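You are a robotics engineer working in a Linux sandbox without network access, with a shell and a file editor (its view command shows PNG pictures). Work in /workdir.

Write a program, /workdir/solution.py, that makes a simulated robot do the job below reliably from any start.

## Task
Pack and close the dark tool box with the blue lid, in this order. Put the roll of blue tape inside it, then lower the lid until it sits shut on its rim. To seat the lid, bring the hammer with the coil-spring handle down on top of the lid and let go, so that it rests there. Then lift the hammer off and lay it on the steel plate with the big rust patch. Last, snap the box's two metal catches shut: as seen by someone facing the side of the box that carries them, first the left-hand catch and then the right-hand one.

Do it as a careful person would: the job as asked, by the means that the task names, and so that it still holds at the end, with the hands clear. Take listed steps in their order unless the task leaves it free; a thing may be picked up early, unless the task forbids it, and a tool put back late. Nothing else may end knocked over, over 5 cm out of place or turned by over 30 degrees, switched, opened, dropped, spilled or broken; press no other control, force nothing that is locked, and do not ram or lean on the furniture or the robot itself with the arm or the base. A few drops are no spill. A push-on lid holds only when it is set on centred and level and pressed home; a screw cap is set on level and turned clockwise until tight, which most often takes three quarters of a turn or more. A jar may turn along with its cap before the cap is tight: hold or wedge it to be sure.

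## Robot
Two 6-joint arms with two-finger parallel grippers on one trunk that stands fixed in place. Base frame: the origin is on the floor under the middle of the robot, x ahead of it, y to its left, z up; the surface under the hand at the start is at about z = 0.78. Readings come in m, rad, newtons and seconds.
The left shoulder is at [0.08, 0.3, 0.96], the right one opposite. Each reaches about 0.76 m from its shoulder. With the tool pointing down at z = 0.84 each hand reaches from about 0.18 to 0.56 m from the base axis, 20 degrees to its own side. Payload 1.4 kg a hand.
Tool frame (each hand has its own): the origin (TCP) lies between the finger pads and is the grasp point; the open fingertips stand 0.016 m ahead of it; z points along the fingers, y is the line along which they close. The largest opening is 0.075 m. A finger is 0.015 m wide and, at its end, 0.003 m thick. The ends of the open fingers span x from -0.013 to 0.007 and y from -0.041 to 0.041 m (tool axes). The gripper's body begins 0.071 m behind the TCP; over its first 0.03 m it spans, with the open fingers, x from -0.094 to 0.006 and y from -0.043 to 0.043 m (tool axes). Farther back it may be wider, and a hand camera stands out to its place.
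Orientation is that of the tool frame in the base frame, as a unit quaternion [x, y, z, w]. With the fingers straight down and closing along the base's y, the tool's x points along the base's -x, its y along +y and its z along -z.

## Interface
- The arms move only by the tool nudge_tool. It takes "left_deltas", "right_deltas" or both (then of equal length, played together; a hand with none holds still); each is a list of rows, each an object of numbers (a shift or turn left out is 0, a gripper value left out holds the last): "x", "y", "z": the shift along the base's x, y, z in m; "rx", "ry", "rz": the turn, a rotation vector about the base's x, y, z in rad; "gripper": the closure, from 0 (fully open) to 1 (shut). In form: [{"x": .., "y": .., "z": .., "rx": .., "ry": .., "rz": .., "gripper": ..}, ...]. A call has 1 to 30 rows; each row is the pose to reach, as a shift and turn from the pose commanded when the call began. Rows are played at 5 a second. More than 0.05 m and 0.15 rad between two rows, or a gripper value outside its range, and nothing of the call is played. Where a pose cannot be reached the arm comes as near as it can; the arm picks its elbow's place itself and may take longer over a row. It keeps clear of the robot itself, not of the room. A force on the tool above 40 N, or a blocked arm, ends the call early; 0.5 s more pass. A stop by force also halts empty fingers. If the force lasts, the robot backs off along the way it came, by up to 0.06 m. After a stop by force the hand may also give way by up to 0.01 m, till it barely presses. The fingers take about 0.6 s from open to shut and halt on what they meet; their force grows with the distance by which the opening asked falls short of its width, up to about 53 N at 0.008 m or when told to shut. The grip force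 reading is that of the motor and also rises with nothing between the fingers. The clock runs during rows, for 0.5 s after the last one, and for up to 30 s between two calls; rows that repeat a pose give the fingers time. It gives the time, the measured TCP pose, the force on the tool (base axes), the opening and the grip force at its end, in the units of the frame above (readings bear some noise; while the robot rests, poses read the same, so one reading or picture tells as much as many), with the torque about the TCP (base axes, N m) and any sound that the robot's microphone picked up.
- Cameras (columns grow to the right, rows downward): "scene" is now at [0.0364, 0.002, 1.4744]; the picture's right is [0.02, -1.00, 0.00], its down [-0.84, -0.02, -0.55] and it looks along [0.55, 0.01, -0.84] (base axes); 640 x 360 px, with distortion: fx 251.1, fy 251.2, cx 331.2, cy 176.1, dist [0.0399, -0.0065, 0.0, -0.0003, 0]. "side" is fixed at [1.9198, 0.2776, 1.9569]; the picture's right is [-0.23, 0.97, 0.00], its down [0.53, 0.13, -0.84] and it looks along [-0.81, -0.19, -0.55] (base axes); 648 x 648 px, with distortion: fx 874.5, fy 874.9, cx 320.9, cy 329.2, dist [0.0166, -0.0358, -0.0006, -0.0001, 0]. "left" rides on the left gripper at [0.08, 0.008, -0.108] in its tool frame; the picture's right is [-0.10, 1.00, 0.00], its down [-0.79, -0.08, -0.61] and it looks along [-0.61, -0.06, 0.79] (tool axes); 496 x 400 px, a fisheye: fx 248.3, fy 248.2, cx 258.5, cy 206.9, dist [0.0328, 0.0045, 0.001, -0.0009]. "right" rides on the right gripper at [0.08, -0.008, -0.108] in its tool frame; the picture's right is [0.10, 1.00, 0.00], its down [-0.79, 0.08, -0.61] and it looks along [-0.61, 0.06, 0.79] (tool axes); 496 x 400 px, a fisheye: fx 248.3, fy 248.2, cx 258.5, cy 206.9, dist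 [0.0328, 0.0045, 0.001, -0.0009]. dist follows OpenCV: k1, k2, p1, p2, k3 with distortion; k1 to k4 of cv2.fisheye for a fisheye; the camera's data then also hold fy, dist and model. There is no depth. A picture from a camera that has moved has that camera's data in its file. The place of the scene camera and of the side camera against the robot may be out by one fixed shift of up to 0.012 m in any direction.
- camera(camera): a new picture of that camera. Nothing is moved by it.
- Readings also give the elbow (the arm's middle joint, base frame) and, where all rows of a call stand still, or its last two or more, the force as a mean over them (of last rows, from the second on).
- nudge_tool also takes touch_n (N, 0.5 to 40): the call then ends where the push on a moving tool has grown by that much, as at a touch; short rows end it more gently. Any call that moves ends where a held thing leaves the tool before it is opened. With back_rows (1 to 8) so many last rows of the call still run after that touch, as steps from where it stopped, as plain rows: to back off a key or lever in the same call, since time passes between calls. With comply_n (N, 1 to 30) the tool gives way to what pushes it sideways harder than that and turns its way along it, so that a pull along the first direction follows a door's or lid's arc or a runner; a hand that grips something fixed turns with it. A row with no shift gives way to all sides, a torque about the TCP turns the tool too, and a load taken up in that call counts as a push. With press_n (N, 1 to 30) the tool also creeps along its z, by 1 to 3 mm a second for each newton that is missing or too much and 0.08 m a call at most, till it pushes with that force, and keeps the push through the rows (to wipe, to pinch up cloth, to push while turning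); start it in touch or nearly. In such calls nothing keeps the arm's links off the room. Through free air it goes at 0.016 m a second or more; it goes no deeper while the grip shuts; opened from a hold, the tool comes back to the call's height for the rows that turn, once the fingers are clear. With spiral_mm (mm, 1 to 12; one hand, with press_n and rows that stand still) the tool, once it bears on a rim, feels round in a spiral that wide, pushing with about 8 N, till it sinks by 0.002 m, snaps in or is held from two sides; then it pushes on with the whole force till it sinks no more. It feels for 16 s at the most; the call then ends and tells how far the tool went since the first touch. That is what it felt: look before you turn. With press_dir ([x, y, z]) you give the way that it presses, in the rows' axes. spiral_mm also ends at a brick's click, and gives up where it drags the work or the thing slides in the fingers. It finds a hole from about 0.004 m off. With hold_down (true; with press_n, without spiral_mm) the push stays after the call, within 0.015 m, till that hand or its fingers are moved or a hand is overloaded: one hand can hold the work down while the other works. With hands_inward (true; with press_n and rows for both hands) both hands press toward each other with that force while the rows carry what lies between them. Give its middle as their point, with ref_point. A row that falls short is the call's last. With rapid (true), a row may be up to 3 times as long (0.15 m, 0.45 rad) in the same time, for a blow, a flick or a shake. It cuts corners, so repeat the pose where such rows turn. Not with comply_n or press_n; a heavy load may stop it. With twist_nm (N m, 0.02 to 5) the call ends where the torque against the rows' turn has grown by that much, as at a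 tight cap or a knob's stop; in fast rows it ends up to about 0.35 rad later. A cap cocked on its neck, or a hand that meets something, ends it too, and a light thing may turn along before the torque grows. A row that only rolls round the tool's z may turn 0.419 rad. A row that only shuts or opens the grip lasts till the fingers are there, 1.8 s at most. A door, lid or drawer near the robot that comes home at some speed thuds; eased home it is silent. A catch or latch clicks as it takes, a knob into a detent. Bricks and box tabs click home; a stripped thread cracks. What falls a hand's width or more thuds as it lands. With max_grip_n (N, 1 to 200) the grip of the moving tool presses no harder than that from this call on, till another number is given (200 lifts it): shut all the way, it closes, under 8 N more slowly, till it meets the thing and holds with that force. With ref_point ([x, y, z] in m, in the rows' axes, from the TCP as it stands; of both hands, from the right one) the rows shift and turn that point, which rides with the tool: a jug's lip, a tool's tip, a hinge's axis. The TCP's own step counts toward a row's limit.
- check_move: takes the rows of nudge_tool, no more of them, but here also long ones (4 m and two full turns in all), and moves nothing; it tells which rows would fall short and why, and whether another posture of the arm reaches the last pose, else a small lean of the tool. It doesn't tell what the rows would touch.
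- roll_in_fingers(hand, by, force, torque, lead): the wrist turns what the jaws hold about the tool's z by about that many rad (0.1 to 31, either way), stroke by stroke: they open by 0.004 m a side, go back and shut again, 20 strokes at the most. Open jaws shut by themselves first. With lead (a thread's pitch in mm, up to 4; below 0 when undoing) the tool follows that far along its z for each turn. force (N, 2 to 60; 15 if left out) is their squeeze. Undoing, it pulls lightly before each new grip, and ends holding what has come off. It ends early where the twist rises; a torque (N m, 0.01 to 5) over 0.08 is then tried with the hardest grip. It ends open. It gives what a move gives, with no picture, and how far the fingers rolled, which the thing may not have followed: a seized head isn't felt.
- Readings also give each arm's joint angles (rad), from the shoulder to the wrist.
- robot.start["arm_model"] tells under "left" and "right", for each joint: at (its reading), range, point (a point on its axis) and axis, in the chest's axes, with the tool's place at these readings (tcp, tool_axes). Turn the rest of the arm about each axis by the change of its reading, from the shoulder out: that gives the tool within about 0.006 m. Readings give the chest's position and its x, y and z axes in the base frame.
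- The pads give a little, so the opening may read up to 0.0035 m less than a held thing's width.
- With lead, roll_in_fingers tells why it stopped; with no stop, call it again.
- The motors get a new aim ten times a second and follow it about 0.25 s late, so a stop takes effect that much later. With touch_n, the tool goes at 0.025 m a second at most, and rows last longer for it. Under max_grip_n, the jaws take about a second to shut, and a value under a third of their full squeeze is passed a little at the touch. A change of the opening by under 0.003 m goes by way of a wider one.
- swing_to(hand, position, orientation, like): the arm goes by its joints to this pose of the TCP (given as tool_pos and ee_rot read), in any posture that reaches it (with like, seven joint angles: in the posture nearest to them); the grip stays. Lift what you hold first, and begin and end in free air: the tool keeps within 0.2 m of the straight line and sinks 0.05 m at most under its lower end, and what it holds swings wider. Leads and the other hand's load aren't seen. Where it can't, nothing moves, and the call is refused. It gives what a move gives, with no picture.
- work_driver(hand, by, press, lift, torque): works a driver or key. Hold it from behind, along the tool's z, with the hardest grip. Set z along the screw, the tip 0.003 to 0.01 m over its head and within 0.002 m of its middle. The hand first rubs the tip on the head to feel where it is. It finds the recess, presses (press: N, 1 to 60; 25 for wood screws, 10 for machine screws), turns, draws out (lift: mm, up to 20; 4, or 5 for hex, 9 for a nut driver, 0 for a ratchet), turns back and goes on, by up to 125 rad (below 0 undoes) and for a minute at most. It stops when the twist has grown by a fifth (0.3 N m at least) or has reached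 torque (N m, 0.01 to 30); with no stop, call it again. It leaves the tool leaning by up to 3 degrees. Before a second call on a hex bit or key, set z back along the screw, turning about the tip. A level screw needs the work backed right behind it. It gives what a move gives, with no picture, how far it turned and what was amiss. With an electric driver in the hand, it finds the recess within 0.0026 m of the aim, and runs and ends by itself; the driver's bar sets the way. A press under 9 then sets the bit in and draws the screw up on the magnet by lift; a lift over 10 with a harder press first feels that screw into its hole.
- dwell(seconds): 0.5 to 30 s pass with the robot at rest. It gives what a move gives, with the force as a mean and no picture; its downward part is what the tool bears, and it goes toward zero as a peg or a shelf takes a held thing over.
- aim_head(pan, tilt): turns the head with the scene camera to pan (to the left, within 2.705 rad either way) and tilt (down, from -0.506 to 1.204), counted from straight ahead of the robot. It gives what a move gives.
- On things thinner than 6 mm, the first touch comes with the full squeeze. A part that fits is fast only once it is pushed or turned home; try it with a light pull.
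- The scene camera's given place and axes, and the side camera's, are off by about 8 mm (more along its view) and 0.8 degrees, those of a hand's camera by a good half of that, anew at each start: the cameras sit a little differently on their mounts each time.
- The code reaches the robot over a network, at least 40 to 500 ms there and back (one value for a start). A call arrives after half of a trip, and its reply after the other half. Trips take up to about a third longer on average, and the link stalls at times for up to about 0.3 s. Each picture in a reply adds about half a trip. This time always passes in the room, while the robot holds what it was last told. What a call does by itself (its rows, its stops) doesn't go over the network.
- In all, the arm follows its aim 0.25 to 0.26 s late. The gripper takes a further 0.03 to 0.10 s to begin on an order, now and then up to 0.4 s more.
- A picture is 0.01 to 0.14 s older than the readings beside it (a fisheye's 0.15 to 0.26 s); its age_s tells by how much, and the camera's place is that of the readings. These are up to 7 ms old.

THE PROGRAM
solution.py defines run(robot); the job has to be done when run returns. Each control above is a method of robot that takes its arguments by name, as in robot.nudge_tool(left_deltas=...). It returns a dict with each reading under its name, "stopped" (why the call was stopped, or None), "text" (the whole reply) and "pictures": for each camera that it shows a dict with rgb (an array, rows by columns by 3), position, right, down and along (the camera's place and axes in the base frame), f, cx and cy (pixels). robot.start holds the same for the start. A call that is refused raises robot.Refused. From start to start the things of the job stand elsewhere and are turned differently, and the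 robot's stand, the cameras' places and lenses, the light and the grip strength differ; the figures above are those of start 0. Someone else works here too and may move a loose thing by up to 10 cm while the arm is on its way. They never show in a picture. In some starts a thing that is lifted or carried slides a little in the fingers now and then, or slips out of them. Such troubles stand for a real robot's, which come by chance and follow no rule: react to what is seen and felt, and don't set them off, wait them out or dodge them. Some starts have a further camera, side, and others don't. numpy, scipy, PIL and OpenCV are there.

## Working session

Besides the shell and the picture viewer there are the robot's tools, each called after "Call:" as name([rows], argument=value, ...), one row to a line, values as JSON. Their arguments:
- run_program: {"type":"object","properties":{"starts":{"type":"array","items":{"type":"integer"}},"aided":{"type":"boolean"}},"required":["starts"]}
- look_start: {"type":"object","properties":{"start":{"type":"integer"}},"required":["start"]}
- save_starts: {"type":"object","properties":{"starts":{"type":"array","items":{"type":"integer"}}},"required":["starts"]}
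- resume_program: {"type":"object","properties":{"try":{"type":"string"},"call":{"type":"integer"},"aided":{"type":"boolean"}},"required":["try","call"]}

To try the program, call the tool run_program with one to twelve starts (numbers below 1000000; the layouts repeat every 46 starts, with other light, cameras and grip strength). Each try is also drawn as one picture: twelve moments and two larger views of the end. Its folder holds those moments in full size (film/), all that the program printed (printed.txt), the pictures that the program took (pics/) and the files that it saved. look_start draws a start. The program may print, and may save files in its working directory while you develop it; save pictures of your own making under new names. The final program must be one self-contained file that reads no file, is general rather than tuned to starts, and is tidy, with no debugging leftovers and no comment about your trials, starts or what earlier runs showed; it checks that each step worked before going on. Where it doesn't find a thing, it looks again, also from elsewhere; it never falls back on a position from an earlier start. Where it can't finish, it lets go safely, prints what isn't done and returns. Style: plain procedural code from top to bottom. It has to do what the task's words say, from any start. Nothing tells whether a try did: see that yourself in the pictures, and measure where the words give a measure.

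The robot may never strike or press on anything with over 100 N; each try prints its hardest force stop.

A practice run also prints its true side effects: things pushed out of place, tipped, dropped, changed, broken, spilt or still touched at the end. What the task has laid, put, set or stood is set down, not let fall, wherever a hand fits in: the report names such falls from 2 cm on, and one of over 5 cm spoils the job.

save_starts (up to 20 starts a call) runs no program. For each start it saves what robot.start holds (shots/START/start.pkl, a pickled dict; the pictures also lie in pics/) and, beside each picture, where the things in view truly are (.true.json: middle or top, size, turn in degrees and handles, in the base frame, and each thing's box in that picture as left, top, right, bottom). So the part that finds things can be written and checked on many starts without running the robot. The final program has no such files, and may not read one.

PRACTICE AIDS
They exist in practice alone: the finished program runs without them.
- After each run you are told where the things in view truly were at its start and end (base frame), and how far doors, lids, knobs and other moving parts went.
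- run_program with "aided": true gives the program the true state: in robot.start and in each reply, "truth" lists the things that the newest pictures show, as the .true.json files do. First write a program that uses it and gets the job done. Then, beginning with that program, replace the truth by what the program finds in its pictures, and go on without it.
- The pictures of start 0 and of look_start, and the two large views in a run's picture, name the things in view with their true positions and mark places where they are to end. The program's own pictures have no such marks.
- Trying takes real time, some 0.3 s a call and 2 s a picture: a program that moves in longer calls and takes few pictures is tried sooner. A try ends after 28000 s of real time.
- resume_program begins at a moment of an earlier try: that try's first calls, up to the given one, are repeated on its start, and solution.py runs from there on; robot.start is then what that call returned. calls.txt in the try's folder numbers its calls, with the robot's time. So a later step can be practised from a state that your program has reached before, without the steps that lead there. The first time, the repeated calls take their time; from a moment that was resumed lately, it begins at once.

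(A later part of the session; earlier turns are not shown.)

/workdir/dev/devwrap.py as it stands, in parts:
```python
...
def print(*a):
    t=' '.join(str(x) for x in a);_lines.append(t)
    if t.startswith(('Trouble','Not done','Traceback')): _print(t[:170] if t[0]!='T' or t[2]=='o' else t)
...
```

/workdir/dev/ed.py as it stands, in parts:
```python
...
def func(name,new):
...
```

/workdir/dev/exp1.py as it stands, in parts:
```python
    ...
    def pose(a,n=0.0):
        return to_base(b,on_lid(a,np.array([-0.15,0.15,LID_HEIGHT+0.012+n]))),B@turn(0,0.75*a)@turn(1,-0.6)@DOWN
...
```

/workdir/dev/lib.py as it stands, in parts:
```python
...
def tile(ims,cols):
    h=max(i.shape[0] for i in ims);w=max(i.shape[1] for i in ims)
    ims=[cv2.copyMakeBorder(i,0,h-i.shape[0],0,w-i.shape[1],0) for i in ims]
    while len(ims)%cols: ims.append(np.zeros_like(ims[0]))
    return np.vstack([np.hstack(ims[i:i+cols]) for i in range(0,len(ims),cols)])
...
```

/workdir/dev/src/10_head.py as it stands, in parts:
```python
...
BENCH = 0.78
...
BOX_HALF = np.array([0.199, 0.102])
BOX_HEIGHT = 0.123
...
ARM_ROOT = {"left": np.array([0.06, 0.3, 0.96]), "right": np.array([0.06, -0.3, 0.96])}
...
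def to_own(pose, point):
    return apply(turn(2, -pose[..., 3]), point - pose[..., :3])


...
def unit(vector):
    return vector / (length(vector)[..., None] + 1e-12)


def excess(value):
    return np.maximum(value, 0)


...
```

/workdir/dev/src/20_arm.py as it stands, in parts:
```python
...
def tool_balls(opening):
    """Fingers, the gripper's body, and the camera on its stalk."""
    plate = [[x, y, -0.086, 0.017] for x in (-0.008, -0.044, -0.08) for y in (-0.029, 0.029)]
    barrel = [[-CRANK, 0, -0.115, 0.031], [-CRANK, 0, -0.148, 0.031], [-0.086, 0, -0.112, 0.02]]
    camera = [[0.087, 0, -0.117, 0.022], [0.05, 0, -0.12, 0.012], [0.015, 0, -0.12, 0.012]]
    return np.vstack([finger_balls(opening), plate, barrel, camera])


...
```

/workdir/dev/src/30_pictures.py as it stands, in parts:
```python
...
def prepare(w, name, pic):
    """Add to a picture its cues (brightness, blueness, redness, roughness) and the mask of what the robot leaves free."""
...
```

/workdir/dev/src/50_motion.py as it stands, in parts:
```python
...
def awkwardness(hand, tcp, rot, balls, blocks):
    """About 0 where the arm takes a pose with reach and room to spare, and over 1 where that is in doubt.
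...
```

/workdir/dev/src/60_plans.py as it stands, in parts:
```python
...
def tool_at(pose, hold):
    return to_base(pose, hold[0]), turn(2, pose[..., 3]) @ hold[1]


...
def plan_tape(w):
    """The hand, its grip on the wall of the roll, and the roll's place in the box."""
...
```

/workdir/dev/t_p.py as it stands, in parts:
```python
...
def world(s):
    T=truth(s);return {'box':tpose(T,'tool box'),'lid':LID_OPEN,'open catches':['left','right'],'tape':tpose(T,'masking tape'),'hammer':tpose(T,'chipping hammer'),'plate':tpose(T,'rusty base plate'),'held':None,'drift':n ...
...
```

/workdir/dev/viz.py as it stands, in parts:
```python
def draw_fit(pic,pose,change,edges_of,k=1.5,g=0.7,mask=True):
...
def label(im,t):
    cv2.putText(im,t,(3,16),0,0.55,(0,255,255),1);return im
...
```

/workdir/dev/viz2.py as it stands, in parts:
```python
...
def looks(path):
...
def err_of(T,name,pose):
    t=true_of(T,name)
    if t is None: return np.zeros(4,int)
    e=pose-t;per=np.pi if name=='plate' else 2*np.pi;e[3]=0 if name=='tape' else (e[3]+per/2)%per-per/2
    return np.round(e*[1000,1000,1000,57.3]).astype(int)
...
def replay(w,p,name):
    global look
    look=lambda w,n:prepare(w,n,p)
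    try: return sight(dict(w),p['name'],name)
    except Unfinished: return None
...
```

```bash
cd /workdir; cat dev/lib.py dev/viz2.py dev/pick.py dev/t_p.py dev/t_all.py dev/par.sh dev/showlog.py; ls runs runs/*011* | head -60; ls shots | wc -l
```

```text
import json,pickle,glob,numpy as np,cv2
from scipy.spatial.transform import Rotation as Rot
def truth(s):
    T={}
    for f in sorted(glob.glob(f'/workdir/shots/{s}/pics/*.true.json')):
        for t in json.load(open(f))['things']: T.setdefault(t['name'],t)
    return T
def start(s): return pickle.load(open(f'/workdir/shots/{s}/start.pkl','rb'))
def project(c,P):
    P=np.asarray(P,float); d=P-np.asarray(c['position'])
    x=d@np.asarray(c['right']);y=d@np.asarray(c['down']);z=d@np.asarray(c['along'])
    k=c['dist']
    if c['model']=='fisheye':
        r=np.hypot(x,y)+1e-12; t=np.arctan2(r,z);t2=t*t
        s=t*(1+t2*(k[0]+t2*(k[1]+t2*(k[2]+t2*k[3]))))/r; a=x*s;b=y*s
    else:
        x=x/z;y=y/z;r2=x*x+y*y;s=1+r2*(k[0]+r2*(k[1]+r2*k[4]))
        a=x*s+2*k[2]*x*y+k[3]*(r2+2*x*x);b=y*s+k[2]*(r2+2*y*y)+2*k[3]*x*y
    return np.stack([c['f']*a+c['cx'],c['fy']*b+c['cy']],-1)
def loadpic(path):
    c=json.load(open(path.replace('.png','.json')))
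    c['rgb']=cv2.imread(path)[:,:,::-1].copy()
    for k in ('position','right','down','along','dist'): c[k]=np.array(c[k])
    return c
def rect(c,o,e1,e2,r1,r2,res,grid=0.02,g=0.7):
    a=np.arange(r1[0],r1[1],res);b=np.arange(r2[1],r2[0],-res)
    A,B=np.meshgrid(a,b)
    uv=project(c,np.asarray(o)+A[...,None]*np.asarray(e1)+B[...,None]*np.asarray(e2)).astype(np.float32)
    im=cv2.remap(np.ascontiguousarray(c['rgb'][:,:,::-1]),uv[...,0],uv[...,1],cv2.INTER_CUBIC)
    im=np.clip(255*(im/255.)**g,0,255).astype(np.uint8)
    if grid:
        for x in np.arange(np.ceil(r1[0]/grid),r1[1]/grid):
            for y in np.arange(np.ceil(r2[0]/grid),r2[1]/grid):
                cv2.circle(im,(int(round((x*grid-r1[0])/res)),int(round((r2[1]-y*grid)/res))),3 if (x%5==0 and y%5==0) else 1,(0,0,255) if x==0 or y==0 else (0,255,255),-1)
    return im
def boxframe(T):
    b=T['tool box'];y=np.radians(b['yaw']+180)
    l=T['tool box lid']
    d=np.array(b['centre'][:2])-np.array(l['pivot'][:2])
    if 'left tool box catch' in T and 'right tool box catch' in T:
        d=np.array(T['left tool box catch']['pivot'])-np.array(T['right tool box catch']['pivot']); y=np.arctan2(d[1],d[0])
    return np.array([b['centre'][0],b['centre'][1],0]),np.array([np.cos(y),np.sin(y),0]),np.array([-np.sin(y),np.cos(y),0])
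def tile(ims,cols):
    h=max(i.shape[0] for i in ims);w=max(i.shape[1] for i in ims)
    ims=[cv2.copyMakeBorder(i,0,h-i.shape[0],0,w-i.shape[1],0) for i in ims]
    while len(ims)%cols: ims.append(np.zeros_like(ims[0]))
    return np.vstack([np.hstack(ims[i:i+cols]) for i in range(0,len(ims),cols)])
from scipy.optimize import least_squares
import itertools
def moved_cam(c,x,about=None):
    R=Rot.from_rotvec(x[3:6]).as_matrix();c=dict(c)
    p=np.array(c['position']);a=p if about is None else np.array(about)
    c['position']=a+R@(p-a)+x[:3]
    for k in ('right','down','along'): c[k]=R@np.array(c[k])
    return c
def corners(t):
    y=np.radians(t['yaw']);R=Rot.from_euler('z',y).as_matrix()
    return np.array(t['centre'])+(np.array(list(itertools.product((-.5,.5),repeat=3)))*t['size'])@R.T
def truecam(c,things,about=None,verbose=False):
    ts=[t for t in things if 'box' in t and 'size' in t and t['tilt'] in (0,1,2,180)]
    if len(ts)<2: return None
    C=[corners(t) for t in ts];B=np.array([t['box'] for t in ts],float)
    h,w=c['rgb'].shape[:2]
    ok=(B>[-50,-50,-50,-50])&(B<[w+50,h+50,w+50,h+50])
    def res(x):
        cc=moved_cam(c,x,about);r=[]
        for k in C:
            uv=project(cc,k);r.append(np.r_[uv.min(0),uv.max(0)])
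        return np.r_[((np.array(r)-B)*ok).ravel()/0.5,x[:3]/0.01,x[3:]/0.05]
    s=least_squares(res,np.zeros(6),loss='soft_l1')
    if verbose: print([t['name'] for t in ts],np.round(s.fun[:-6].reshape(-1,4)*0.5,1))
    return moved_cam(c,s.x,about),s.x,np.median(np.abs(s.fun[:-6]))*0.5,len(ts)
def loadsrc(g,*skip):
    for f in sorted(glob.glob('/workdir/dev/src/*.py')):
        exec(compile(open(f).read(),f,'exec'),g)
def tpose(T,name):
    if name=='tool box':
        o,U,V=boxframe(T);return np.array([o[0],o[1],0.78,np.arctan2(U[1],U[0])])
    t=T[name];return np.array([t['centre'][0],t['centre'][1],0.78,np.radians(t['yaw'])])
import sys; sys.path.insert(0,'/workdir/dev')
from lib import *
loadsrc(globals());exec(open('/workdir/dev/viz.py').read())
np.set_printoptions(precision=3,suppress=True,linewidth=200)
NAMES={'tape':'masking tape','hammer':'chipping hammer','plate':'rusty base plate','box':'tool box'}
def looks(path):
    "yield (index, doing, w, raw picture, truth) for each look of a logged run"
    log=pickle.load(open(path+'/log.pkl','rb'));notes={i:(d,s) for i,d,s in pickle.load(open(path+'/notes.pkl','rb'))};T={};reading=None
    for i,(n,k,r) in enumerate(log):
        if 'left_tool_pos' in r: reading=r
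        for t in r.get('truth',[]): T[t['name']]=t
        if i in notes:
            d,s=notes[i];w=dict(s,reading=reading);p=dict(r['pictures'][k['camera']]);p['rgb']=cv2.imdecode(p['png'],1);p['name']=k['camera']
            yield i,d,w,p,dict(T)
def true_of(T,name):
    t=T.get(NAMES[name])
    if t is None: return None
    if name=='box': return np.array([*t['centre'][:2],BENCH,wrap(np.radians(t['yaw']+180))])
    return np.array([*t['centre'][:2],BENCH+(BOX_HEIGHT+LID_HEIGHT if t['centre'][2]>0.94 else 0),0 if name=='tape' else np.radians(t['yaw'])])
def err_of(T,name,pose):
    t=true_of(T,name)
    if t is None: return np.zeros(4,int)
    e=pose-t;per=np.pi if name=='plate' else 2*np.pi;e[3]=0 if name=='tape' else (e[3]+per/2)%per-per/2
    return np.round(e*[1000,1000,1000,57.3]).astype(int)
_fe=fit_edges;last={}
def fit_edges(pic,pose,edges_of,*a,**k):
    r=_fe(pic,pose,edges_of,*a,**k);last.update(pic=pic,pose=pose,edges_of=edges_of,r=r);return r
def replay(w,p,name):
    global look
    look=lambda w,n:prepare(w,n,p)
    try: return sight(dict(w),p['name'],name)
    except Unfinished: return None
if __name__=='__main__':
    ims=[];want=sys.argv[1].split(',')
    for path in sys.argv[2:]:
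        for i,d,w,p,T in looks(path):
            if d and d[0]=='sight' and (d[1] in want or str(i) in want):
                replay(w,p,d[1]);r=last['r']
                ims.append(label(draw_fit(last['pic'],last['pose'],r[2],last['edges_of'],1.0),'%s #%d %.2f %s'%(path.split('/')[-1],i,r[1],err_of(T,d[1],r[0]))))
    cv2.imwrite('/workdir/dev/m0.png',tile(ims,4))
"pick.py scale cols run:index,index ... : sightings with their fits"
import sys; sys.path.insert(0,'/workdir/dev')
from viz2 import *
k=float(sys.argv[1]);ims=[]
for a in sys.argv[3:]:
    run,ids=a.split(':');ids=[int(i) for i in ids.split(',')]
    for i,d,w,p,T in looks('/workdir/runs/'+run):
        if i in ids:
            if d and d[0]=='sight':
                replay(w,p,d[1]);r=last['r'];im=draw_fit(last['pic'],last['pose'],r[2],last['edges_of'],1.0);t='%.2f %s'%(r[1],err_of(T,d[1],r[0]))
            else: im=np.clip(255*(p['rgb'][:,:,::-1]/255.)**.7,0,255).astype(np.uint8);t=''
            ims.append(label(cv2.resize(im[:330] if im.shape[0]==400 else im,None,fx=k,fy=k,interpolation=cv2.INTER_AREA),'%s #%d %s'%(run.split('start')[1],i,t)))
cv2.imwrite('/workdir/dev/m0.png',tile(ims,int(sys.argv[2])))
import sys,time; sys.path.insert(0,'/workdir/dev')
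from lib import *
loadsrc(globals())
np.set_printoptions(precision=2,suppress=True,linewidth=200)
def world(s):
    T=truth(s);return {'box':tpose(T,'tool box'),'lid':LID_OPEN,'open catches':['left','right'],'tape':tpose(T,'masking tape'),'hammer':tpose(T,'chipping hammer'),'plate':tpose(T,'rusty base plate'),'held':None,'drift':np.zeros(3)},T
if __name__=='__main__':
  for s in eval(sys.argv[1]):
    w,T=world(s);t=time.time();w['lid']=0;w['tape']=None;b=plan_seating(w);t1=time.time()
    w['hammer']=within(w['box'],b[3]);c=plan_laying(w,lambda p:0*p[...,0])
    print(s,'| seat %.2f'%b[0],b[2][0],b[2][1][:,2],b[3],'| lay %.2f'%c[0],c[2][0],c[2][1][:,2],'yaw own %.0f base %.0f'%(np.degrees(wrap(c[3][3])),np.degrees(wrap(c[3][3]+w['plate'][3]))),'%.0f %.0f'%(t1-t,time.time()-t1),flush=True)
import sys; sys.path.insert(0,'/workdir/dev')
from t_p import *
for s in eval(sys.argv[1]):
    w,T=world(s);a=plan_tape(w);w['tape']=None;l=plan_lid(w);w['lid']=0;b=plan_seating(w);w['hammer']=within(w['box'],b[3]);c=plan_laying(w,lambda p:0*p[...,0])
    w['hammer']=None;d=plan_catch(w,'left');w['open catches']=['right'];e=plan_catch(w,'right')
    print(s,'tape %.2f'%a[0],a[1][0],'lid %.2f seat %.2f lay %.2f catch %.2f %.2f'%(l[1],b[0],c[0],d[1],e[1]),d[0][:5],flush=True)
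#!/bin/bash
export OMP_NUM_THREADS=1 OPENBLAS_NUM_THREADS=1
python3 $1 "range(0,46,2)" > /tmp/a.txt 2>&1 &
python3 $1 "range(1,46,2)" > /tmp/b.txt 2>&1; wait; sort -s -n /tmp/a.txt /tmp/b.txt
import sys,pickle,numpy as np
np.set_printoptions(precision=3,suppress=True,linewidth=200)
log=pickle.load(open(sys.argv[1]+'/log.pkl','rb'));h=sys.argv[2];a,b=int(sys.argv[3]),int(sys.argv[4])
for i,(n,k,r) in enumerate(log):
    if not a<=i<=b: continue
    if 'left_tool_pos' not in r: print(i,n,k);continue
    d=k.get(h+'_deltas');last=None if not d else {x:round(v,3) for x,v in d[-1].items() if abs(v)>5e-4 or x=='gripper'}
    print(i,n[:5],r['time'],d and len(d),last,{x:v for x,v in k.items() if 'deltas' not in x and x!='press_dir'},'->',r[h+'_tool_pos'],'F',r[h+'_contact_force'],'w',r[h+'_width'],r[h+'_finger_force'],(r.get('stopped') or '')[:70],r.get('heard',''))
runs:
004_start19
005_start19
006_start8
007_start20
008_start20
009_start20
010_start20
010_start6
011_start0
011_start16
011_start19
011_start2
011_start29
011_start3
011_start36
011_start40

runs/011_start0:
calls.txt
dev.txt
film
film.png
log.pkl
notes.pkl
pics
printed.txt
solution.py

runs/011_start16:
calls.txt
dev.txt
film
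film.png
log.pkl
notes.pkl
pics
printed.txt
solution.py

runs/011_start19:
calls.txt
dev.txt
film
film.png
log.pkl
notes.pkl
pics
printed.txt
solution.py

runs/011_start2:
calls.txt
dev.txt
film
film.png
log.pkl
notes.pkl
pics
printed.txt
60
```

View /workdir/start0/pics/000_scene.png

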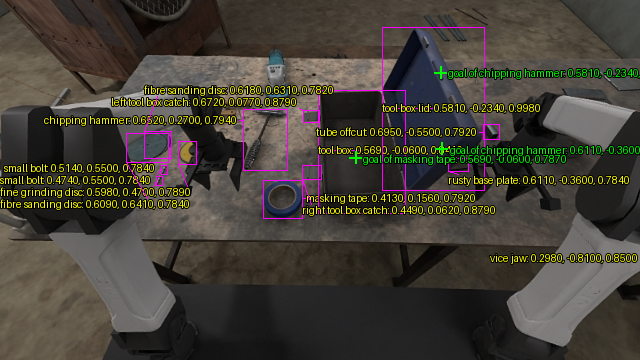

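```bash
cd /workdir; for s in 0 19 29; do echo "=== $s"; cut -c1-190 runs/011_start$s/dev.txt | head -70; done; grep -c thud runs/011*/dev.txt
```

```text
=== 0
   #1 t0 find_box [0.93] err [-18  -2   0   0] lid 1.83
   #4 t7 find_box [0.93] err [-17  -1   0   0] lid 1.83
   #6 t12 sight left box [0.86] err [13 -8 -3  0] lid 1.83
Done: find the tool box
   #8 t16 find_box [0.93] err [13 -8  0  0] lid 1.83
   #9 t16 find tape [1.0, 0.2] err [13 -4  0  0] 
   plan_tape 3s 0.46 right hold [-0.04   0.025  0.017] [ 0.273  0.443 -0.854] place [-0.015 -0.018  0.004 -0.415]
   #12 t29 sight right tape [1.0] err [ 0 16  5  0] 
   #14 t31 sight right tape [1.0] err [-1 19  5  0] 
   #18 t39 press 3 moved [ 2.  4. -6.] z 0.8077 F [2.6, 4.0, 4.1]
   #20 t42 press 3 moved [ 0.  0. -0.] z 0.8073 F [1.7, 0.9, 6.3]
   #21 t43 shut right 0.017
   #25 t50 sight right box [0.8] err [10  9  0  0] lid 1.83
   #28 t59 press 7 moved [  7.   4. -16.] z 0.8086 F [-0.1, 0.1, 6.9]
   #32 t64 sight right tape [1.0] err [4 9 8 0] 
Done: put the tape in the box
   #34 t70 find_box [0.94] err [13 -8  0  0] lid 1.83
   plan_lid 0s 0.16 [-0.045  0.619 -0.202 -0.001  0.038]
   #37 t78 sight right box [0.61] err [ 8 12  3  0] lid 1.83
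   #41 t87 shut right 0.0223
   #45 t101 press 5 moved [ 0.  0. -0.] z 0.9832 F [6.5, 1.4, 7.8]
   #49 t108 find_box [0.88] err [ 8 -5  0  0] lid 0.00
Done: shut the lid
   #50 t108 find_box [0.86] err [ 8 -5  0  0] lid 0.00
   #51 t108 find hammer [1.0, 0.57] err [22 -8  0 -1] 
   plan_seating 5s 1.82 left hold [ 0.001 -0.001  0.017] [ 0.596  0.178 -0.783] place [-0.144  0.043  0.177  5.107]
   #54 t131 sight left hammer [0.89] err [ 21 -10 -12   0] 
   #56 t133 sight left hammer [0.8] err [ 23 -10  -7   0] 
   #58 t139 press 3 moved [ -0.   0. -10.] z 0.8030 F [1.8, -0.4, 7.6]
   #60 t141 press 3 moved [-0. -0. -0.] z 0.8007 F [-6.8, 1.0, 5.5]
   #61 t142 shut left 0.008
   #65 t150 sight left box [0.81] err [ 8 -4  1  0] lid 0.00
   #67 t157 press 7 moved [  1.  -3. -16.] z 0.9829 F [3.7, -2.5, 5.3]
   #70 t160 sight left hammer [0.81] err [  8 -31  -8   1] 
Done: rest the hammer on the lid
   #72 t165 find_box [0.86] err [ 8 -5  0  0] lid 0.00
   #73 t165 find hammer [0.69, 0.88, 0.86] err [ 18 -14   1  -4] 
   #74 t165 find plate [0.93] err [12 -8  0 -1] 
   plan_laying 2s 0.30 right hold [ 0.04  -0.002  0.018] [-0.465  0.23  -0.855] place [0.035 0.008 0.008 3.368]
   #77 t184 sight right hammer [0.88] err [ -7  17 -12   0] 
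Trouble, trying to lay the hammer on the plate: the hammer has moved
   #79  row 4 (row 4: joint 4 at its end (1 is at the shoulder); short by 0.015 m and 0.0 rad)
   #81 t193 find_box [0.87] err [ 7 -5  0  0] lid 0.00
   #82 t193 find hammer [0.71, 0.89, 0.7] err [ 1 27  1  0] 
   #83 t193 find plate [0.93, 0.93] err [12 -8  0 -1] 
   plan_laying 2s 0.33 right hold [ 0.04  -0.002  0.018] [-0.468  0.252 -0.847] place [0.035 0.008 0.008 3.371]
   #86 t209 sight right hammer [0.83] err [-13  21  -6   2] 
   #88 t212 sight right hammer [0.62] err [-12  31  -5   1] 
   #90 t217 press 3 moved [-1.  0. -6.] z 0.9874 F [4.8, 1.1, 5.3]
Trouble, trying to lay the hammer on the plate: the fingers didn't get down beside the hammer
   #94 t226 find_box [0.87] err [ 8 -5  0  0] lid 0.00
   #95 t226 find hammer [0.7, 0.89, 0.71] err [ 1 25  1  0] 
   #96 t226 find plate [0.93, 0.93] err [12 -8  0 -1] 
   plan_laying 2s 0.32 right hold [ 0.04  -0.002  0.018] [-0.466  0.249 -0.849] place [0.035 0.008 0.008 3.371]
   #99 t247 sight right hammer [0.78] err [-12  22 -10   1] 
   #101 t250 sight right hammer [0.57] err [-14  32  -4   1] 
   #103 t255 press 3 moved [-0.  0. -6.] z 0.9874 F [3.1, 1.6, 5.1]
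Trouble, trying to lay the hammer on the plate: the fingers didn't get down beside the hammer
Not done: lay the hammer on the plate; snap the left catch; snap the right catch; draw the hands clear
=== 19
   #1 t0 find_box [0.94] err [ 22 -14   0   0] lid 1.83
   #4 t7 find_box [0.94] err [ 21 -13   0   0] lid 1.83
   #6 t12 sight left box [0.88] err [ 4 -1 -6 -1] lid 1.83
Done: find the tool box
   #8 t17 find_box [0.94] err [4 0 0 0] lid 1.83
   #9 t17 find tape [1.0, 0.2] err [ 4 -7  0  0] 
   plan_tape 2s 1.84 right hold [ 0.028 -0.037  0.017] [ 0.337  0.256 -0.906] place [-0.12  -0.     0.004 -0.644]
   #12 t28 sight right tape [1.0] err [-8  0 10  0] 
   #14 t30 sight right tape [1.0] err [-10   1  10   0] 
   #16 t35 press 3 moved [ -0.   0. -24.] z 0.8060 F [0.0, 1.0, 5.5]
   #18 t38 press 3 moved [-0.  0. -0.] z 0.8052 F [-3.8, -5.2, 5.6]
   #19 t39 shut right 0.0183
   #23 t46 sight right box [0.66] err [ 8 -7  1  2] lid 1.83
   #27 t55 press 7 moved [ 0. -0. -0.] z 0.8401 F [-5.5, 0.5, 9.0]
Trouble, trying to put the tape in the box: the tape didn't get down
   #32 t68 press 7 moved [ 0. -0.  0.] z 0.8283 F [-1.4, -10.6, 8.7]
Traceback (most recent call last):
  File "solution.py", line 1281, in run
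    step(w)
    ~~~~^^^
  File "solution.py", line 1190, in pack_tape
    place = move(w, "tape", "box", plan_tape(w))
  File "solution.py", line 1161, in move
    set_down(w, seen, final_hold)
    ~~~~~~~~^^^^^^^^^^^^^^^^^^^^^
  File "solution.py", line 1144, in set_down
    raise Unfinished("the %s didn't get down" % name)
<run_path>.Unfinished: the tape didn't get down

During handling of the above exception, another exception occurred:

Traceback (most recent call last):
  File "solution.py", line 1374, in run
    try: _run(rec)
         ~~~~^^^^^
  File "solution.py", line 1286, in run
    recover(w)
    ~~~~~~~^^^
  File "solution.py", line 1176, in recover
    set_down(w, w[name], hold)
    ~~~~~~~~^^^^^^^^^^^^^^^^^^
  File "solution.py", line 1144, in set_down
    raise Unfinished("the %s didn't get down" % name)
<run_path>.Unfinished: the tape didn't get down

=== 29
   #1 t0 find_box [0.88] err [-7 -4  0 -1] lid 1.83
   #4 t7 find_box [0.88] err [-7 -4  0 -1] lid 1.83
   #6 t12 sight left box [0.86] err [  4 -13  -6  -1] lid 1.83
Done: find the tool box
   #8 t17 find_box [0.88] err [  4 -13   0  -1] lid 1.83
   #9 t17 find tape [1.0, 0.24] err [  1 -10   0   0] 
   plan_tape 3s 1.79 left hold [0.026 0.039 0.017] [ 0.306 -0.2   -0.931] place [-0.12  -0.     0.004  0.713]
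   #12 t26 sight left tape [1.0] err [ 0  3 -7  0] 
   #14 t28 sight left tape [1.0] err [ 3  4 -8  0] 
   #16 t33 press 3 moved [  0.  -0. -17.] z 0.7923 F [-1.9, 0.1, 6.9]
   #18 t36 press 3 moved [0. 0. 0.] z 0.7916 F [-2.3, 0.5, 6.3]
   #19 t37 shut left 0.0187
   #23 t44 sight left box [0.63] err [ 15 -21 -11  -3] lid 1.83
   #25 t50 press 7 moved [-0.  0. -5.] z 0.8147 F [3.8, -2.2, 7.1]
Trouble, trying to put the tape in the box: the tape didn't get down
   #29 t61 press 7 moved [  1.  -1. -19.] z 0.8027 F [4.0, 2.3, 7.1]
   #36 t71 find_box [0.94] err [  4 -15   0  -1] lid 1.83
   #37 t71 find tape [0.36, 0.73, 0.72] err [ 11 -10   0   0] 
   plan_tape 2s 1.26 left hold [-0.     0.047  0.017] [ 0.237  0.001 -0.971] place [-0.033 -0.02   0.004 -0.006]
   #40 t79 sight left tape [0.64] err [2 2 1 0] 
   #42 t82 sight left tape [0.0] FAILED 
     (truth used)
   #44 t87 press 3 moved [  1.  -0. -21.] z 0.7981 F [0.2, 0.0, 5.1]
   #46 t90 press 3 moved [-0. -0.  0.] z 0.7974 F [-0.7, 0.7, 6.4]
   #47 t91 shut left 0.0183
   #51 t98 sight left box [0.88] err [ 9 -1 -3 -2] lid 1.83
   #53 t104 press 7 moved [  0.   1. -30.] z 0.7972 F [-0.5, -0.5, 7.1]
   #57 t110 sight left tape [1.0] err [-5  6  0  0] 
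Done: put the tape in the box
   #59 t114 find_box [0.94] err [  4 -15   0  -1] lid 1.83
   plan_lid 1s 0.23 [-0.045  0.483 -0.255 -0.001  0.185]
   #62 t121 sight right box [0.59] err [ 8  7  9 -1] lid 1.83
   #66 t130 shut right 0.0232
   #70 t144 press 5 moved [-0. -0. -0.] z 0.9863 F [1.5, 1.3, 6.6]
   #72  row 3 (row 3: the arm can't take that pose from this posture; short by 0.016 m and 0.017 rad)
   #73  row 2 (row 2: joint 4 at its end (1 is at the shoulder); short by 0.008 m and 0.0 rad)
   #74  row 2 (row 2: joint 4 at its end (1 is at the shoulder); short by 0.014 m and 0.0 rad)
   #76 t153 find_box [0.95] err [  1 -11   0   0] lid 0.00
Done: shut the lid
   #77 t153 find_box [0.95] err [  1 -11   0   0] lid 0.00
   #78 t153 find hammer [1.0, 0.58] err [ 8 -8  0 -4] 
   plan_seating 4s 0.48 left hold [0.035 0.001 0.018] [ 0.172 -0.117 -0.978] place [-0.14  -0.043  0.177  1.18 ]
   #81 t170 sight left hammer [0.92] err [ -8 -11  -7  -1] 
   #83 t172 sight left hammer [0.89] err [-10  -9 -11   0] 
   #86 t179 press 3 moved [  1.   0. -12.] z 0.7963 F [0.2, -1.1, 5.3]
   #88 t181 press 3 moved [ 0.  0. -0.] z 0.7955 F [-1.8, -0.3, 5.2]
   #89 t182 shut left 0.0082
   #92  row 12 (row 12: joint 4 at its end (1 is at the shoulder); short by 0.017 m and 0.07 rad)
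   #93 t189 sight left box [0.93] err [ 8  6 -7 -1] lid 0.00
   #95 t195 press 7 moved [ -1.  -0. -16.] z 0.9784 F [3.1, -1.8, 5.2]
   #98 t198 sight left hammer [0.8] err [-2 -3 -5  1] 
Done: rest the hammer on the lid
   #100 t202 find_box [0.91] err [  1 -11   0   0] lid 0.00
   #101 t202 find hammer [0.72, 1.0, 1.0] err [  6 -17  -7   0] 
   #102 t202 find plate [0.9] err [ 1 -5  0 -2] 
   plan_laying 2s 0.16 right hold [ 0.032 -0.     0.016] [ 0.508  0.004 -0.862] place [-0.036  0.002  0.008 -0.063]
   #105 t223 sight right hammer [0.73] err [16 14 -3  2] 
Trouble, trying to lay the hammer on the plate: the hammer has moved
   #109 t230 find_box [0.92] err [  1 -11   0  -1] lid 0.00
   #110 t230 find hammer [0.72, 1.0, 0.93] err [  9 -15  -7   0] 
   #111 t230 find plate [0.89, 0.89] err [ 1 -5  0 -2] 
   plan_laying 2s 0.17 right hold [ 0.032 -0.     0.016] [ 0.514  0.003 -0.858] place [-0.036  0.002  0.008 -0.061]
   #114 t247 sight right hammer [0.7] err [ 8  8 -9  3] 
   #116 t249 sight right hammer [0.7] err [23 33 -3  4] 
Trouble, trying to lay the hammer on the plate: the hammer has moved
   #120 t257 find_box [0.91] err [  2 -11   0  -1] lid 0.00
   #121 t257 find hammer [0.71, 1.0, 0.4] err [  1 -21   0   0] 
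   #122 t257 find plate [0.89, 0.89] err [ 1 -5  0 -2] 
   plan_laying 1s 0.16 right hold [ 0.032 -0.     0.016] [ 0.507  0.004 -0.862] place [-0.036  0.002  0.008 -0.064]
   #125 t274 sight right hammer [0.79] err [6 6 6 1] 
runs/011_start0/dev.txt:0
runs/011_start16/dev.txt:0
runs/011_start19/dev.txt:0
runs/011_start2/dev.txt:0
runs/011_start29/dev.txt:0
runs/011_start3/dev.txt:1
runs/011_start36/dev.txt:0
runs/011_start40/dev.txt:1
```

```bash
cd /workdir; cat dev/viz.py; python3 - <<'E'
import sys; sys.path.insert(0,'dev')
from t_p import *
for s in range(46):
    w,T=world(s)
    print(s,'box',w['box'][[0,1]],'%.0f'%np.degrees(w['box'][3]),'tape',w['tape'][:2],'ham',w['hammer'][:2],'%.0f'%np.degrees(w['hammer'][3]),'plate',w['plate'][:2],'%.0f'%np.degrees(w['plate'][3]))
E
```

```text
def draw_fit(pic,pose,change,edges_of,k=1.5,g=0.7,mask=True):
    im=np.clip(255*(pic['rgb'][:,:,::-1]/255.)**g,0,255).astype(np.uint8)
    if mask:
        cs,_=cv2.findContours(pic['free'].astype(np.uint8),cv2.RETR_LIST,cv2.CHAIN_APPROX_NONE);im=np.ascontiguousarray(im);cv2.drawContours(im,cs,-1,(255,0,255),1)
    im=cv2.resize(im,None,fx=k,fy=k,interpolation=cv2.INTER_CUBIC)
    seen=pose+change[:4]*[1,1,-1,1]
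    eye=pic['pivot']+Rotation.from_rotvec(change[4:]).apply(pic['position']-pic['pivot'])
    e=edges_of(to_own(seen,eye),5/pic['f'])
    for p in place_in_view(pic,pose,e[:,:3],change[None])[0]:
        cv2.circle(im,(int((p[0]+.5)*k),int((p[1]+.5)*k)),1,(0,255,0),-1)
    return im
def label(im,t):
    cv2.putText(im,t,(3,16),0,0.55,(0,255,255),1);return im
def run_pics(path):
    "yield (index, w, pic, truth) for each picture of a logged run"
    log=pickle.load(open(path+'/log.pkl','rb'));w={};T={}
    for i,(n,k,r) in enumerate(log):
        if r is None: continue
        if 'left_tool_pos' in r: w['reading']=r
        for t in r.get('truth',[]): T[t['name']]=t
        if n=='camera' and k['camera']!='side':
            p=dict(r['pictures'][k['camera']])
            if p.get('rgb') is None: p['rgb']=cv2.imdecode(p['png'],1)
            yield i,w,prepare(w,k['camera'],p),dict(T)
def draw_pose(pic,pose,edges_of,k=1.0,im=None):
    return draw_fit(pic,pose,np.zeros(7),edges_of,k)
0 box [ 0.57 -0.06] 4 tape [0.41 0.16] ham [0.65 0.27] -7 plate [ 0.61 -0.36] -172
1 box [ 0.57 -0.05] 3 tape [0.26 0.16] ham [0.42 0.29] -180 plate [ 0.47 -0.34] 139
2 box [ 0.64 -0.09] -13 tape [0.34 0.01] ham [0.46 0.25] -19 plate [ 0.51 -0.39] -152
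3 box [ 0.59 -0.07] 5 tape [0.55 0.14] ham [0.61 0.34] 173 plate [ 0.65 -0.33] -67
4 box [ 0.52 -0.15] 0 tape [0.31 0.02] ham [0.52 0.27] 175 plate [ 0.34 -0.5 ] -94
5 box [ 0.54 -0.15] -10 tape [0.34 0.15] ham [0.55 0.2 ] -94 plate [ 0.49 -0.43] -179
6 box [ 0.5  -0.05] 4 tape [0.31 0.17] ham [0.47 0.3 ] -180 plate [ 0.41 -0.28] -11
7 box [ 0.56 -0.07] -7 tape [0.36 0.23] ham [0.52 0.35] -180 plate [ 0.37 -0.32] 70
8 box [ 0.57 -0.02] 0 tape [0.4  0.23] ham [0.62 0.25] -98 plate [ 0.49 -0.3 ] 168
9 box [ 0.59 -0.13] 2 tape [0.34 0.13] ham [0.62 0.19] -106 plate [ 0.51 -0.35] 23
10 box [ 0.52 -0.11] 0 tape [0.31 0.06] ham [0.39 0.25] -6 plate [ 0.37 -0.54] -56
11 box [ 0.52 -0.04] 0 tape [0.31 0.14] ham [0.5  0.23] -91 plate [ 0.47 -0.34] 117
12 box [ 0.56 -0.07] 0 tape [0.38 0.18] ham [0.58 0.2 ] 80 plate [ 0.4  -0.32] -179
13 box [ 0.61 -0.09] -3 tape [0.29 0.12] ham [0.49 0.22] 107 plate [ 0.37 -0.44] -48
14 box [ 0.52 -0.06] 0 tape [0.31 0.11] ham [0.47 0.23] -180 plate [ 0.43 -0.29] 116
15 box [ 0.58 -0.05] 2 tape [0.37 0.14] ham [0.45 0.32] -167 plate [ 0.4  -0.41] 102
16 box [ 0.48 -0.28] 1 tape [ 0.26 -0.04] ham [0.47 0.14] 93 plate [ 0.28 -0.47] -174
17 box [ 0.53 -0.19] -10 tape [0.31 0.03] ham [0.41 0.22] -177 plate [ 0.37 -0.52] 114
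18 box [ 0.52 -0.19] 0 tape [ 0.31 -0.02] ham [0.6 0.1] 72 plate [ 0.52 -0.47] -43
19 box [ 0.68 -0.07] 14 tape [0.31 0.18] ham [0.65 0.25] -83 plate [ 0.5  -0.39] 17
20 box [ 0.55 -0.07] 0 tape [0.34 0.1 ] ham [0.46 0.26] -10 plate [ 0.47 -0.31] 175
21 box [ 0.51 -0.2 ] 8 tape [0.36 0.03] ham [0.61 0.1 ] -164 plate [ 0.44 -0.45] 99
22 box [ 0.47 -0.05] 0 tape [0.26 0.12] ham [0.42 0.24] -180 plate [ 0.47 -0.46] 161
23 box [ 0.52 -0.  ] 0 tape [0.31 0.17] ham [0.47 0.29] -180 plate [ 0.35 -0.25] 44
24 box [ 0.53 -0.16] -2 tape [0.28 0.07] ham [0.53 0.23] -180 plate [ 0.39 -0.39] 39
25 box [ 0.54 -0.04] -6 tape [0.36 0.17] ham [0.48 0.34] 166 plate [ 0.39 -0.37] 73
26 box [ 0.57 -0.07] 0 tape [0.26 0.14] ham [0.49 0.26] 4 plate [ 0.38 -0.28] 178
27 box [ 0.5  -0.07] 0 tape [0.29 0.1 ] ham [0.41 0.27] -167 plate [ 0.46 -0.34] -29
28 box [ 0.55 -0.05] 9 tape [0.34 0.16] ham [0.44 0.37] 1 plate [ 0.35 -0.3 ] 40
29 box [0.65 0.05] -20 tape [0.31 0.07] ham [0.46 0.35] -20 plate [ 0.45 -0.23] -103
30 box [ 0.61 -0.07] -10 tape [0.4  0.15] ham [0.58 0.26] 90 plate [ 0.39 -0.38] 121
31 box [ 0.62 -0.01] -11 tape [0.26 0.05] ham [0.54 0.23] -180 plate [ 0.49 -0.29] -33
32 box [ 0.53 -0.07] 0 tape [0.25 0.04] ham [0.49 0.23] -85 plate [ 0.53 -0.28] -69
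33 box [ 0.62 -0.1 ] 14 tape [ 0.3  -0.03] ham [0.49 0.2 ] -174 plate [ 0.34 -0.55] 40
34 box [ 0.57 -0.14] 0 tape [0.33 0.07] ham [0.54 0.21] 71 plate [ 0.48 -0.36] 85
35 box [ 0.51 -0.14] 15 tape [0.43 0.1 ] ham [0.52 0.24] 0 plate [ 0.54 -0.39] 11
36 box [ 0.63 -0.17] 10 tape [0.39 0.11] ham [0.56 0.17] 80 plate [ 0.47 -0.43] 111
37 box [ 0.55 -0.12] 0 tape [0.28 0.15] ham [0.52 0.15] 96 plate [ 0.48 -0.38] -63
38 box [0.58 0.04] 3 tape [0.39 0.25] ham [0.56 0.32] 86 plate [ 0.53 -0.33] -104
39 box [ 0.52 -0.12] -3 tape [0.31 0.1 ] ham [0.48 0.2 ] 96 plate [ 0.3  -0.36] 128
40 box [ 0.64 -0.18] 14 tape [ 0.32 -0.1 ] ham [0.54 0.13] 22 plate [ 0.37 -0.46] 152
41 box [ 0.58 -0.07] 0 tape [0.32 0.15] ham [0.57 0.2 ] -86 plate [ 0.38 -0.35] -91
42 box [ 0.52 -0.07] 0 tape [0.31 0.1 ] ham [0.47 0.21] 84 plate [ 0.45 -0.34] -31
43 box [ 0.67 -0.12] 0 tape [0.36 0.05] ham [0.62 0.15] -94 plate [ 0.51 -0.48] 68
44 box [ 0.55 -0.07] 0 tape [0.34 0.1 ] ham [0.58 0.2 ] -137 plate [ 0.52 -0.29] 33
45 box [0.52 0.06] 0 tape [0.31 0.23] ham [0.47 0.36] -180 plate [ 0.4  -0.36] 173
```

```bash
cd /workdir; cat > dev/t_cue.py <<'E'
import sys; sys.path.insert(0,'/workdir/dev')
from viz2 import *
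ims=[]
for a in sys.argv[1:]:
    run,ids=a.split(':');ids=[int(i) for i in ids.split(',')]
    for i,d,w,p,T in looks('/workdir/runs/'+run):
        if i in ids:
            pic=prepare(w,p['name'],p);c=pic['cues']
            im=np.clip(255*(p['rgb'][:,:,::-1]/255.)**.6,0,255).astype(np.uint8)
            b=cv2.cvtColor(np.clip((c[...,1]+0.4)*200,0,255).astype(np.uint8),cv2.COLOR_GRAY2BGR)
            ims+= [label(im[:300],'%s #%d'%(run,i)),b[:300]]
cv2.imwrite('/workdir/dev/m0.png',tile(ims,4))
E
python3 dev/t_cue.py 011_start0:70,88 011_start29:105,116 011_start40:$(grep "sight left hammer" runs/011_start40/dev.txt | head -2 | awk '{print substr($1,2)}' | paste -sd,)
```

```text
(no output)
```

View /workdir/dev/m0.png

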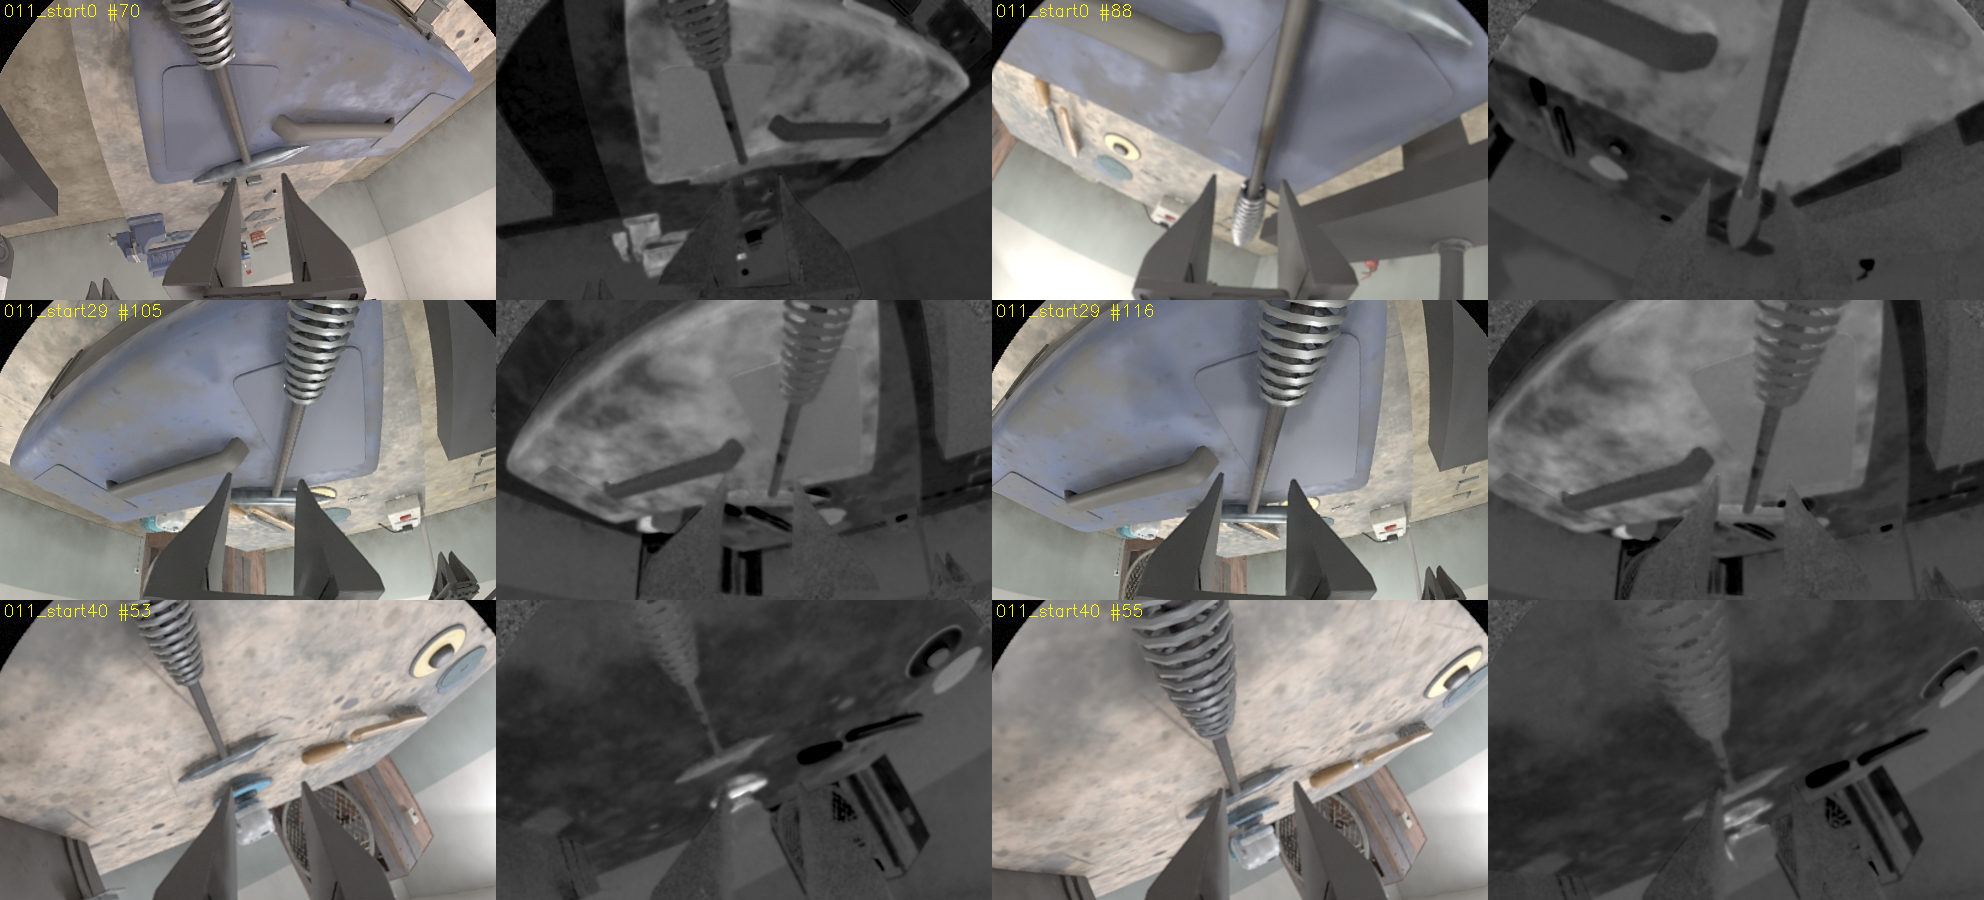

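```bash
cd /workdir; cat > dev/t_held.py <<'E'
import sys; sys.path.insert(0,'/workdir/dev')
from viz2 import *
ims=[]
for path in sorted(glob.glob('/workdir/runs/01[01]_*')):
    for i,d,w,p,T in looks(path):
        if d and d[0]=='sight' and w['held'] and w['held'][1]=='hammer':
            replay(w,p,d[1]);r=last['r']
            im=draw_fit(last['pic'],last['pose'],r[2],last['edges_of'],1.0)
            ims.append(label(cv2.resize(im[:300],None,fx=.72,fy=.72,interpolation=cv2.INTER_AREA),'%s #%d %.2f %s'%(path.split('start')[1],i,r[1],err_of(T,d[1],r[0]))))
print(len(ims));cv2.imwrite('/workdir/dev/m0.png',tile(ims[:20],5))
E
python3 dev/t_held.py
```

```text
17
```

View /workdir/dev/m0.png

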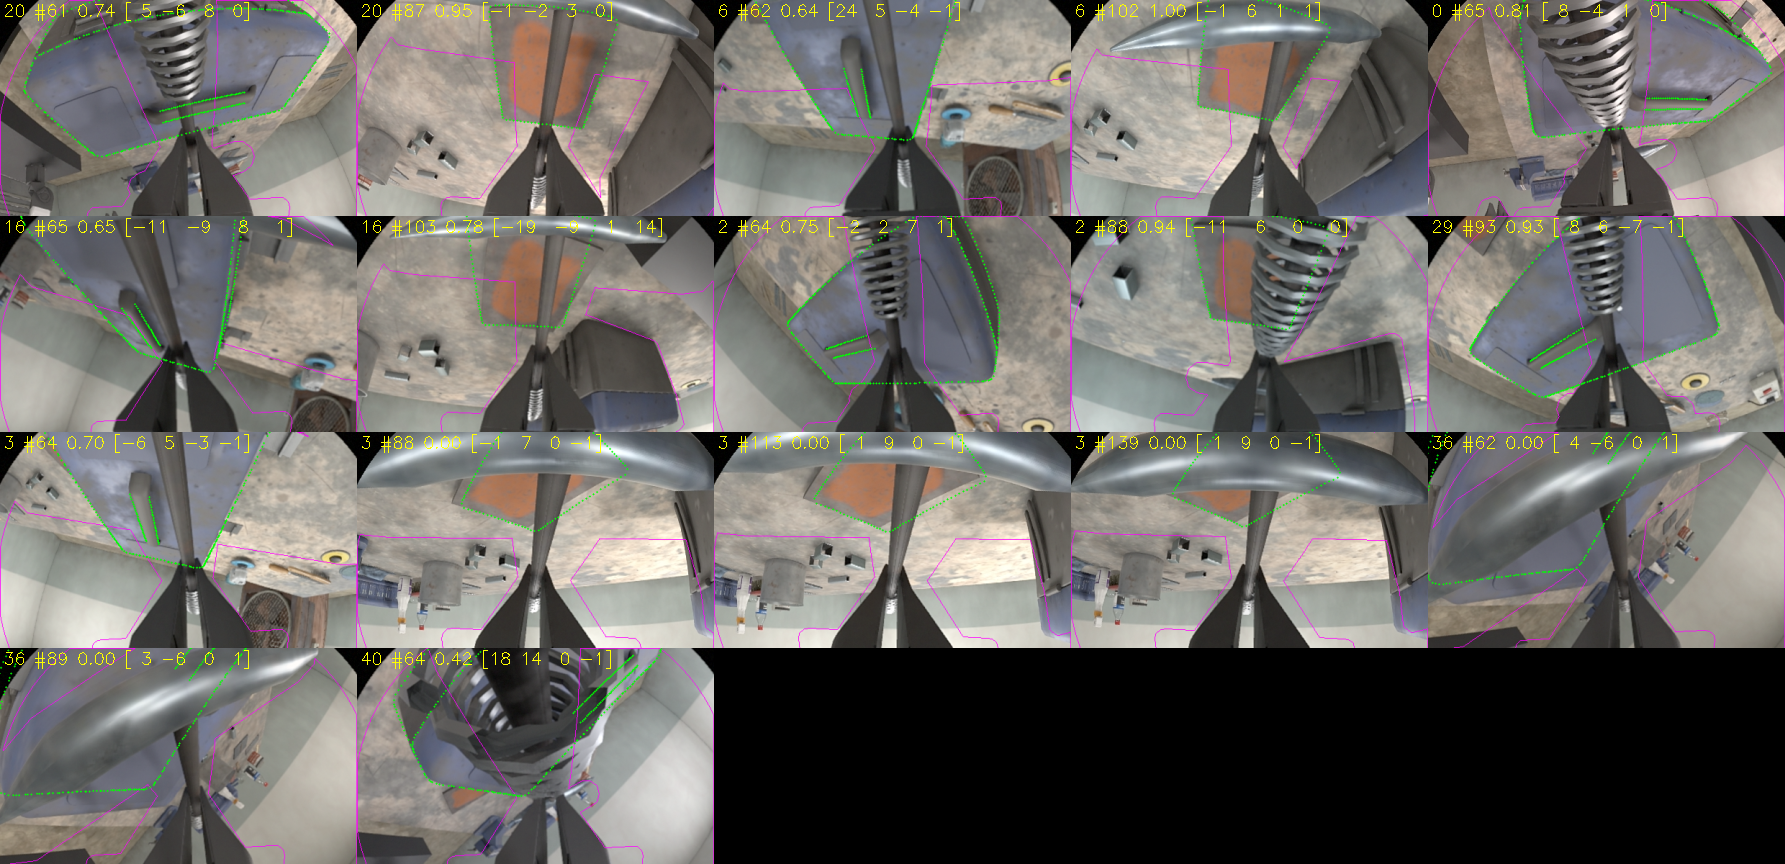

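```bash
cd /workdir; cp -r dev/src /tmp/src_c3; cat > /tmp/e.py <<'E'
exec(open('/workdir/dev/ed.py').read())
func('headroom','''
def headroom(w, pose):
    """How far a thing at a pose is lifted before it is carried: out of the box, off its lid, or off the bench."""
    at_box = np.all(np.abs(to_own(w["box"], pose[..., :3])[..., :2]) < BOX_HALF, -1)
    return np.where(pose[..., 2] > BENCH + BOX_HEIGHT, 0.065, np.where(at_box, BOX_HEIGHT + 0.03, 0.085))


def raised(hand, tcp, rot, rise):
    """A pose of the tool above another. Higher up it leans away from the shoulder, which eases the reach."""
    rise = np.asarray(rise)[..., None]
    axis = unit(np.cross(tcp - ARM_ROOT[hand], Z))
    lean = 2.2 * excess(rise - 0.025) * axis
    return tcp + rise * Z, Rotation.from_rotvec(lean.reshape(-1, 3)).as_matrix().reshape(lean.shape + (3,)) @ rot
''')
func('visit_cost','''
def visit_cost(w, hand, pose, hold, blocks, opening):
    """How awkward it is to come down to a hold on a thing at a pose."""
    tcp, rot = tool_at(pose, hold)
    rises = np.array([[0.0], [0.025], [0.06], [1.0]]).clip(0, headroom(w, pose))
    return awkwardness(hand, *raised(hand, tcp, rot, rises), tool_balls(opening), blocks).max(0)
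''')
E
python3 /tmp/e.py; cat > dev/t_t.py <<'E'
import sys; sys.path.insert(0,'/workdir/dev')
from t_p import *
for s in eval(sys.argv[1]):
    w,T=world(s);t=time.time();a=plan_tape(w)
    if a[0]>0.7: print(s,'tape %.2f'%a[0],a[1][0],a[2][1][:,2],a[3],'%.0f'%(time.time()-t),flush=True)
E
dev/par.sh dev/t_t.py
```

```text
2 tape 0.80 r [-0.64  0.23 -0.74] [-0.01 -0.01  0.    3.62] 4
19 tape 0.71 r [-0.35 -0.54 -0.76] [-0.02 -0.    0.    2.87] 3
```

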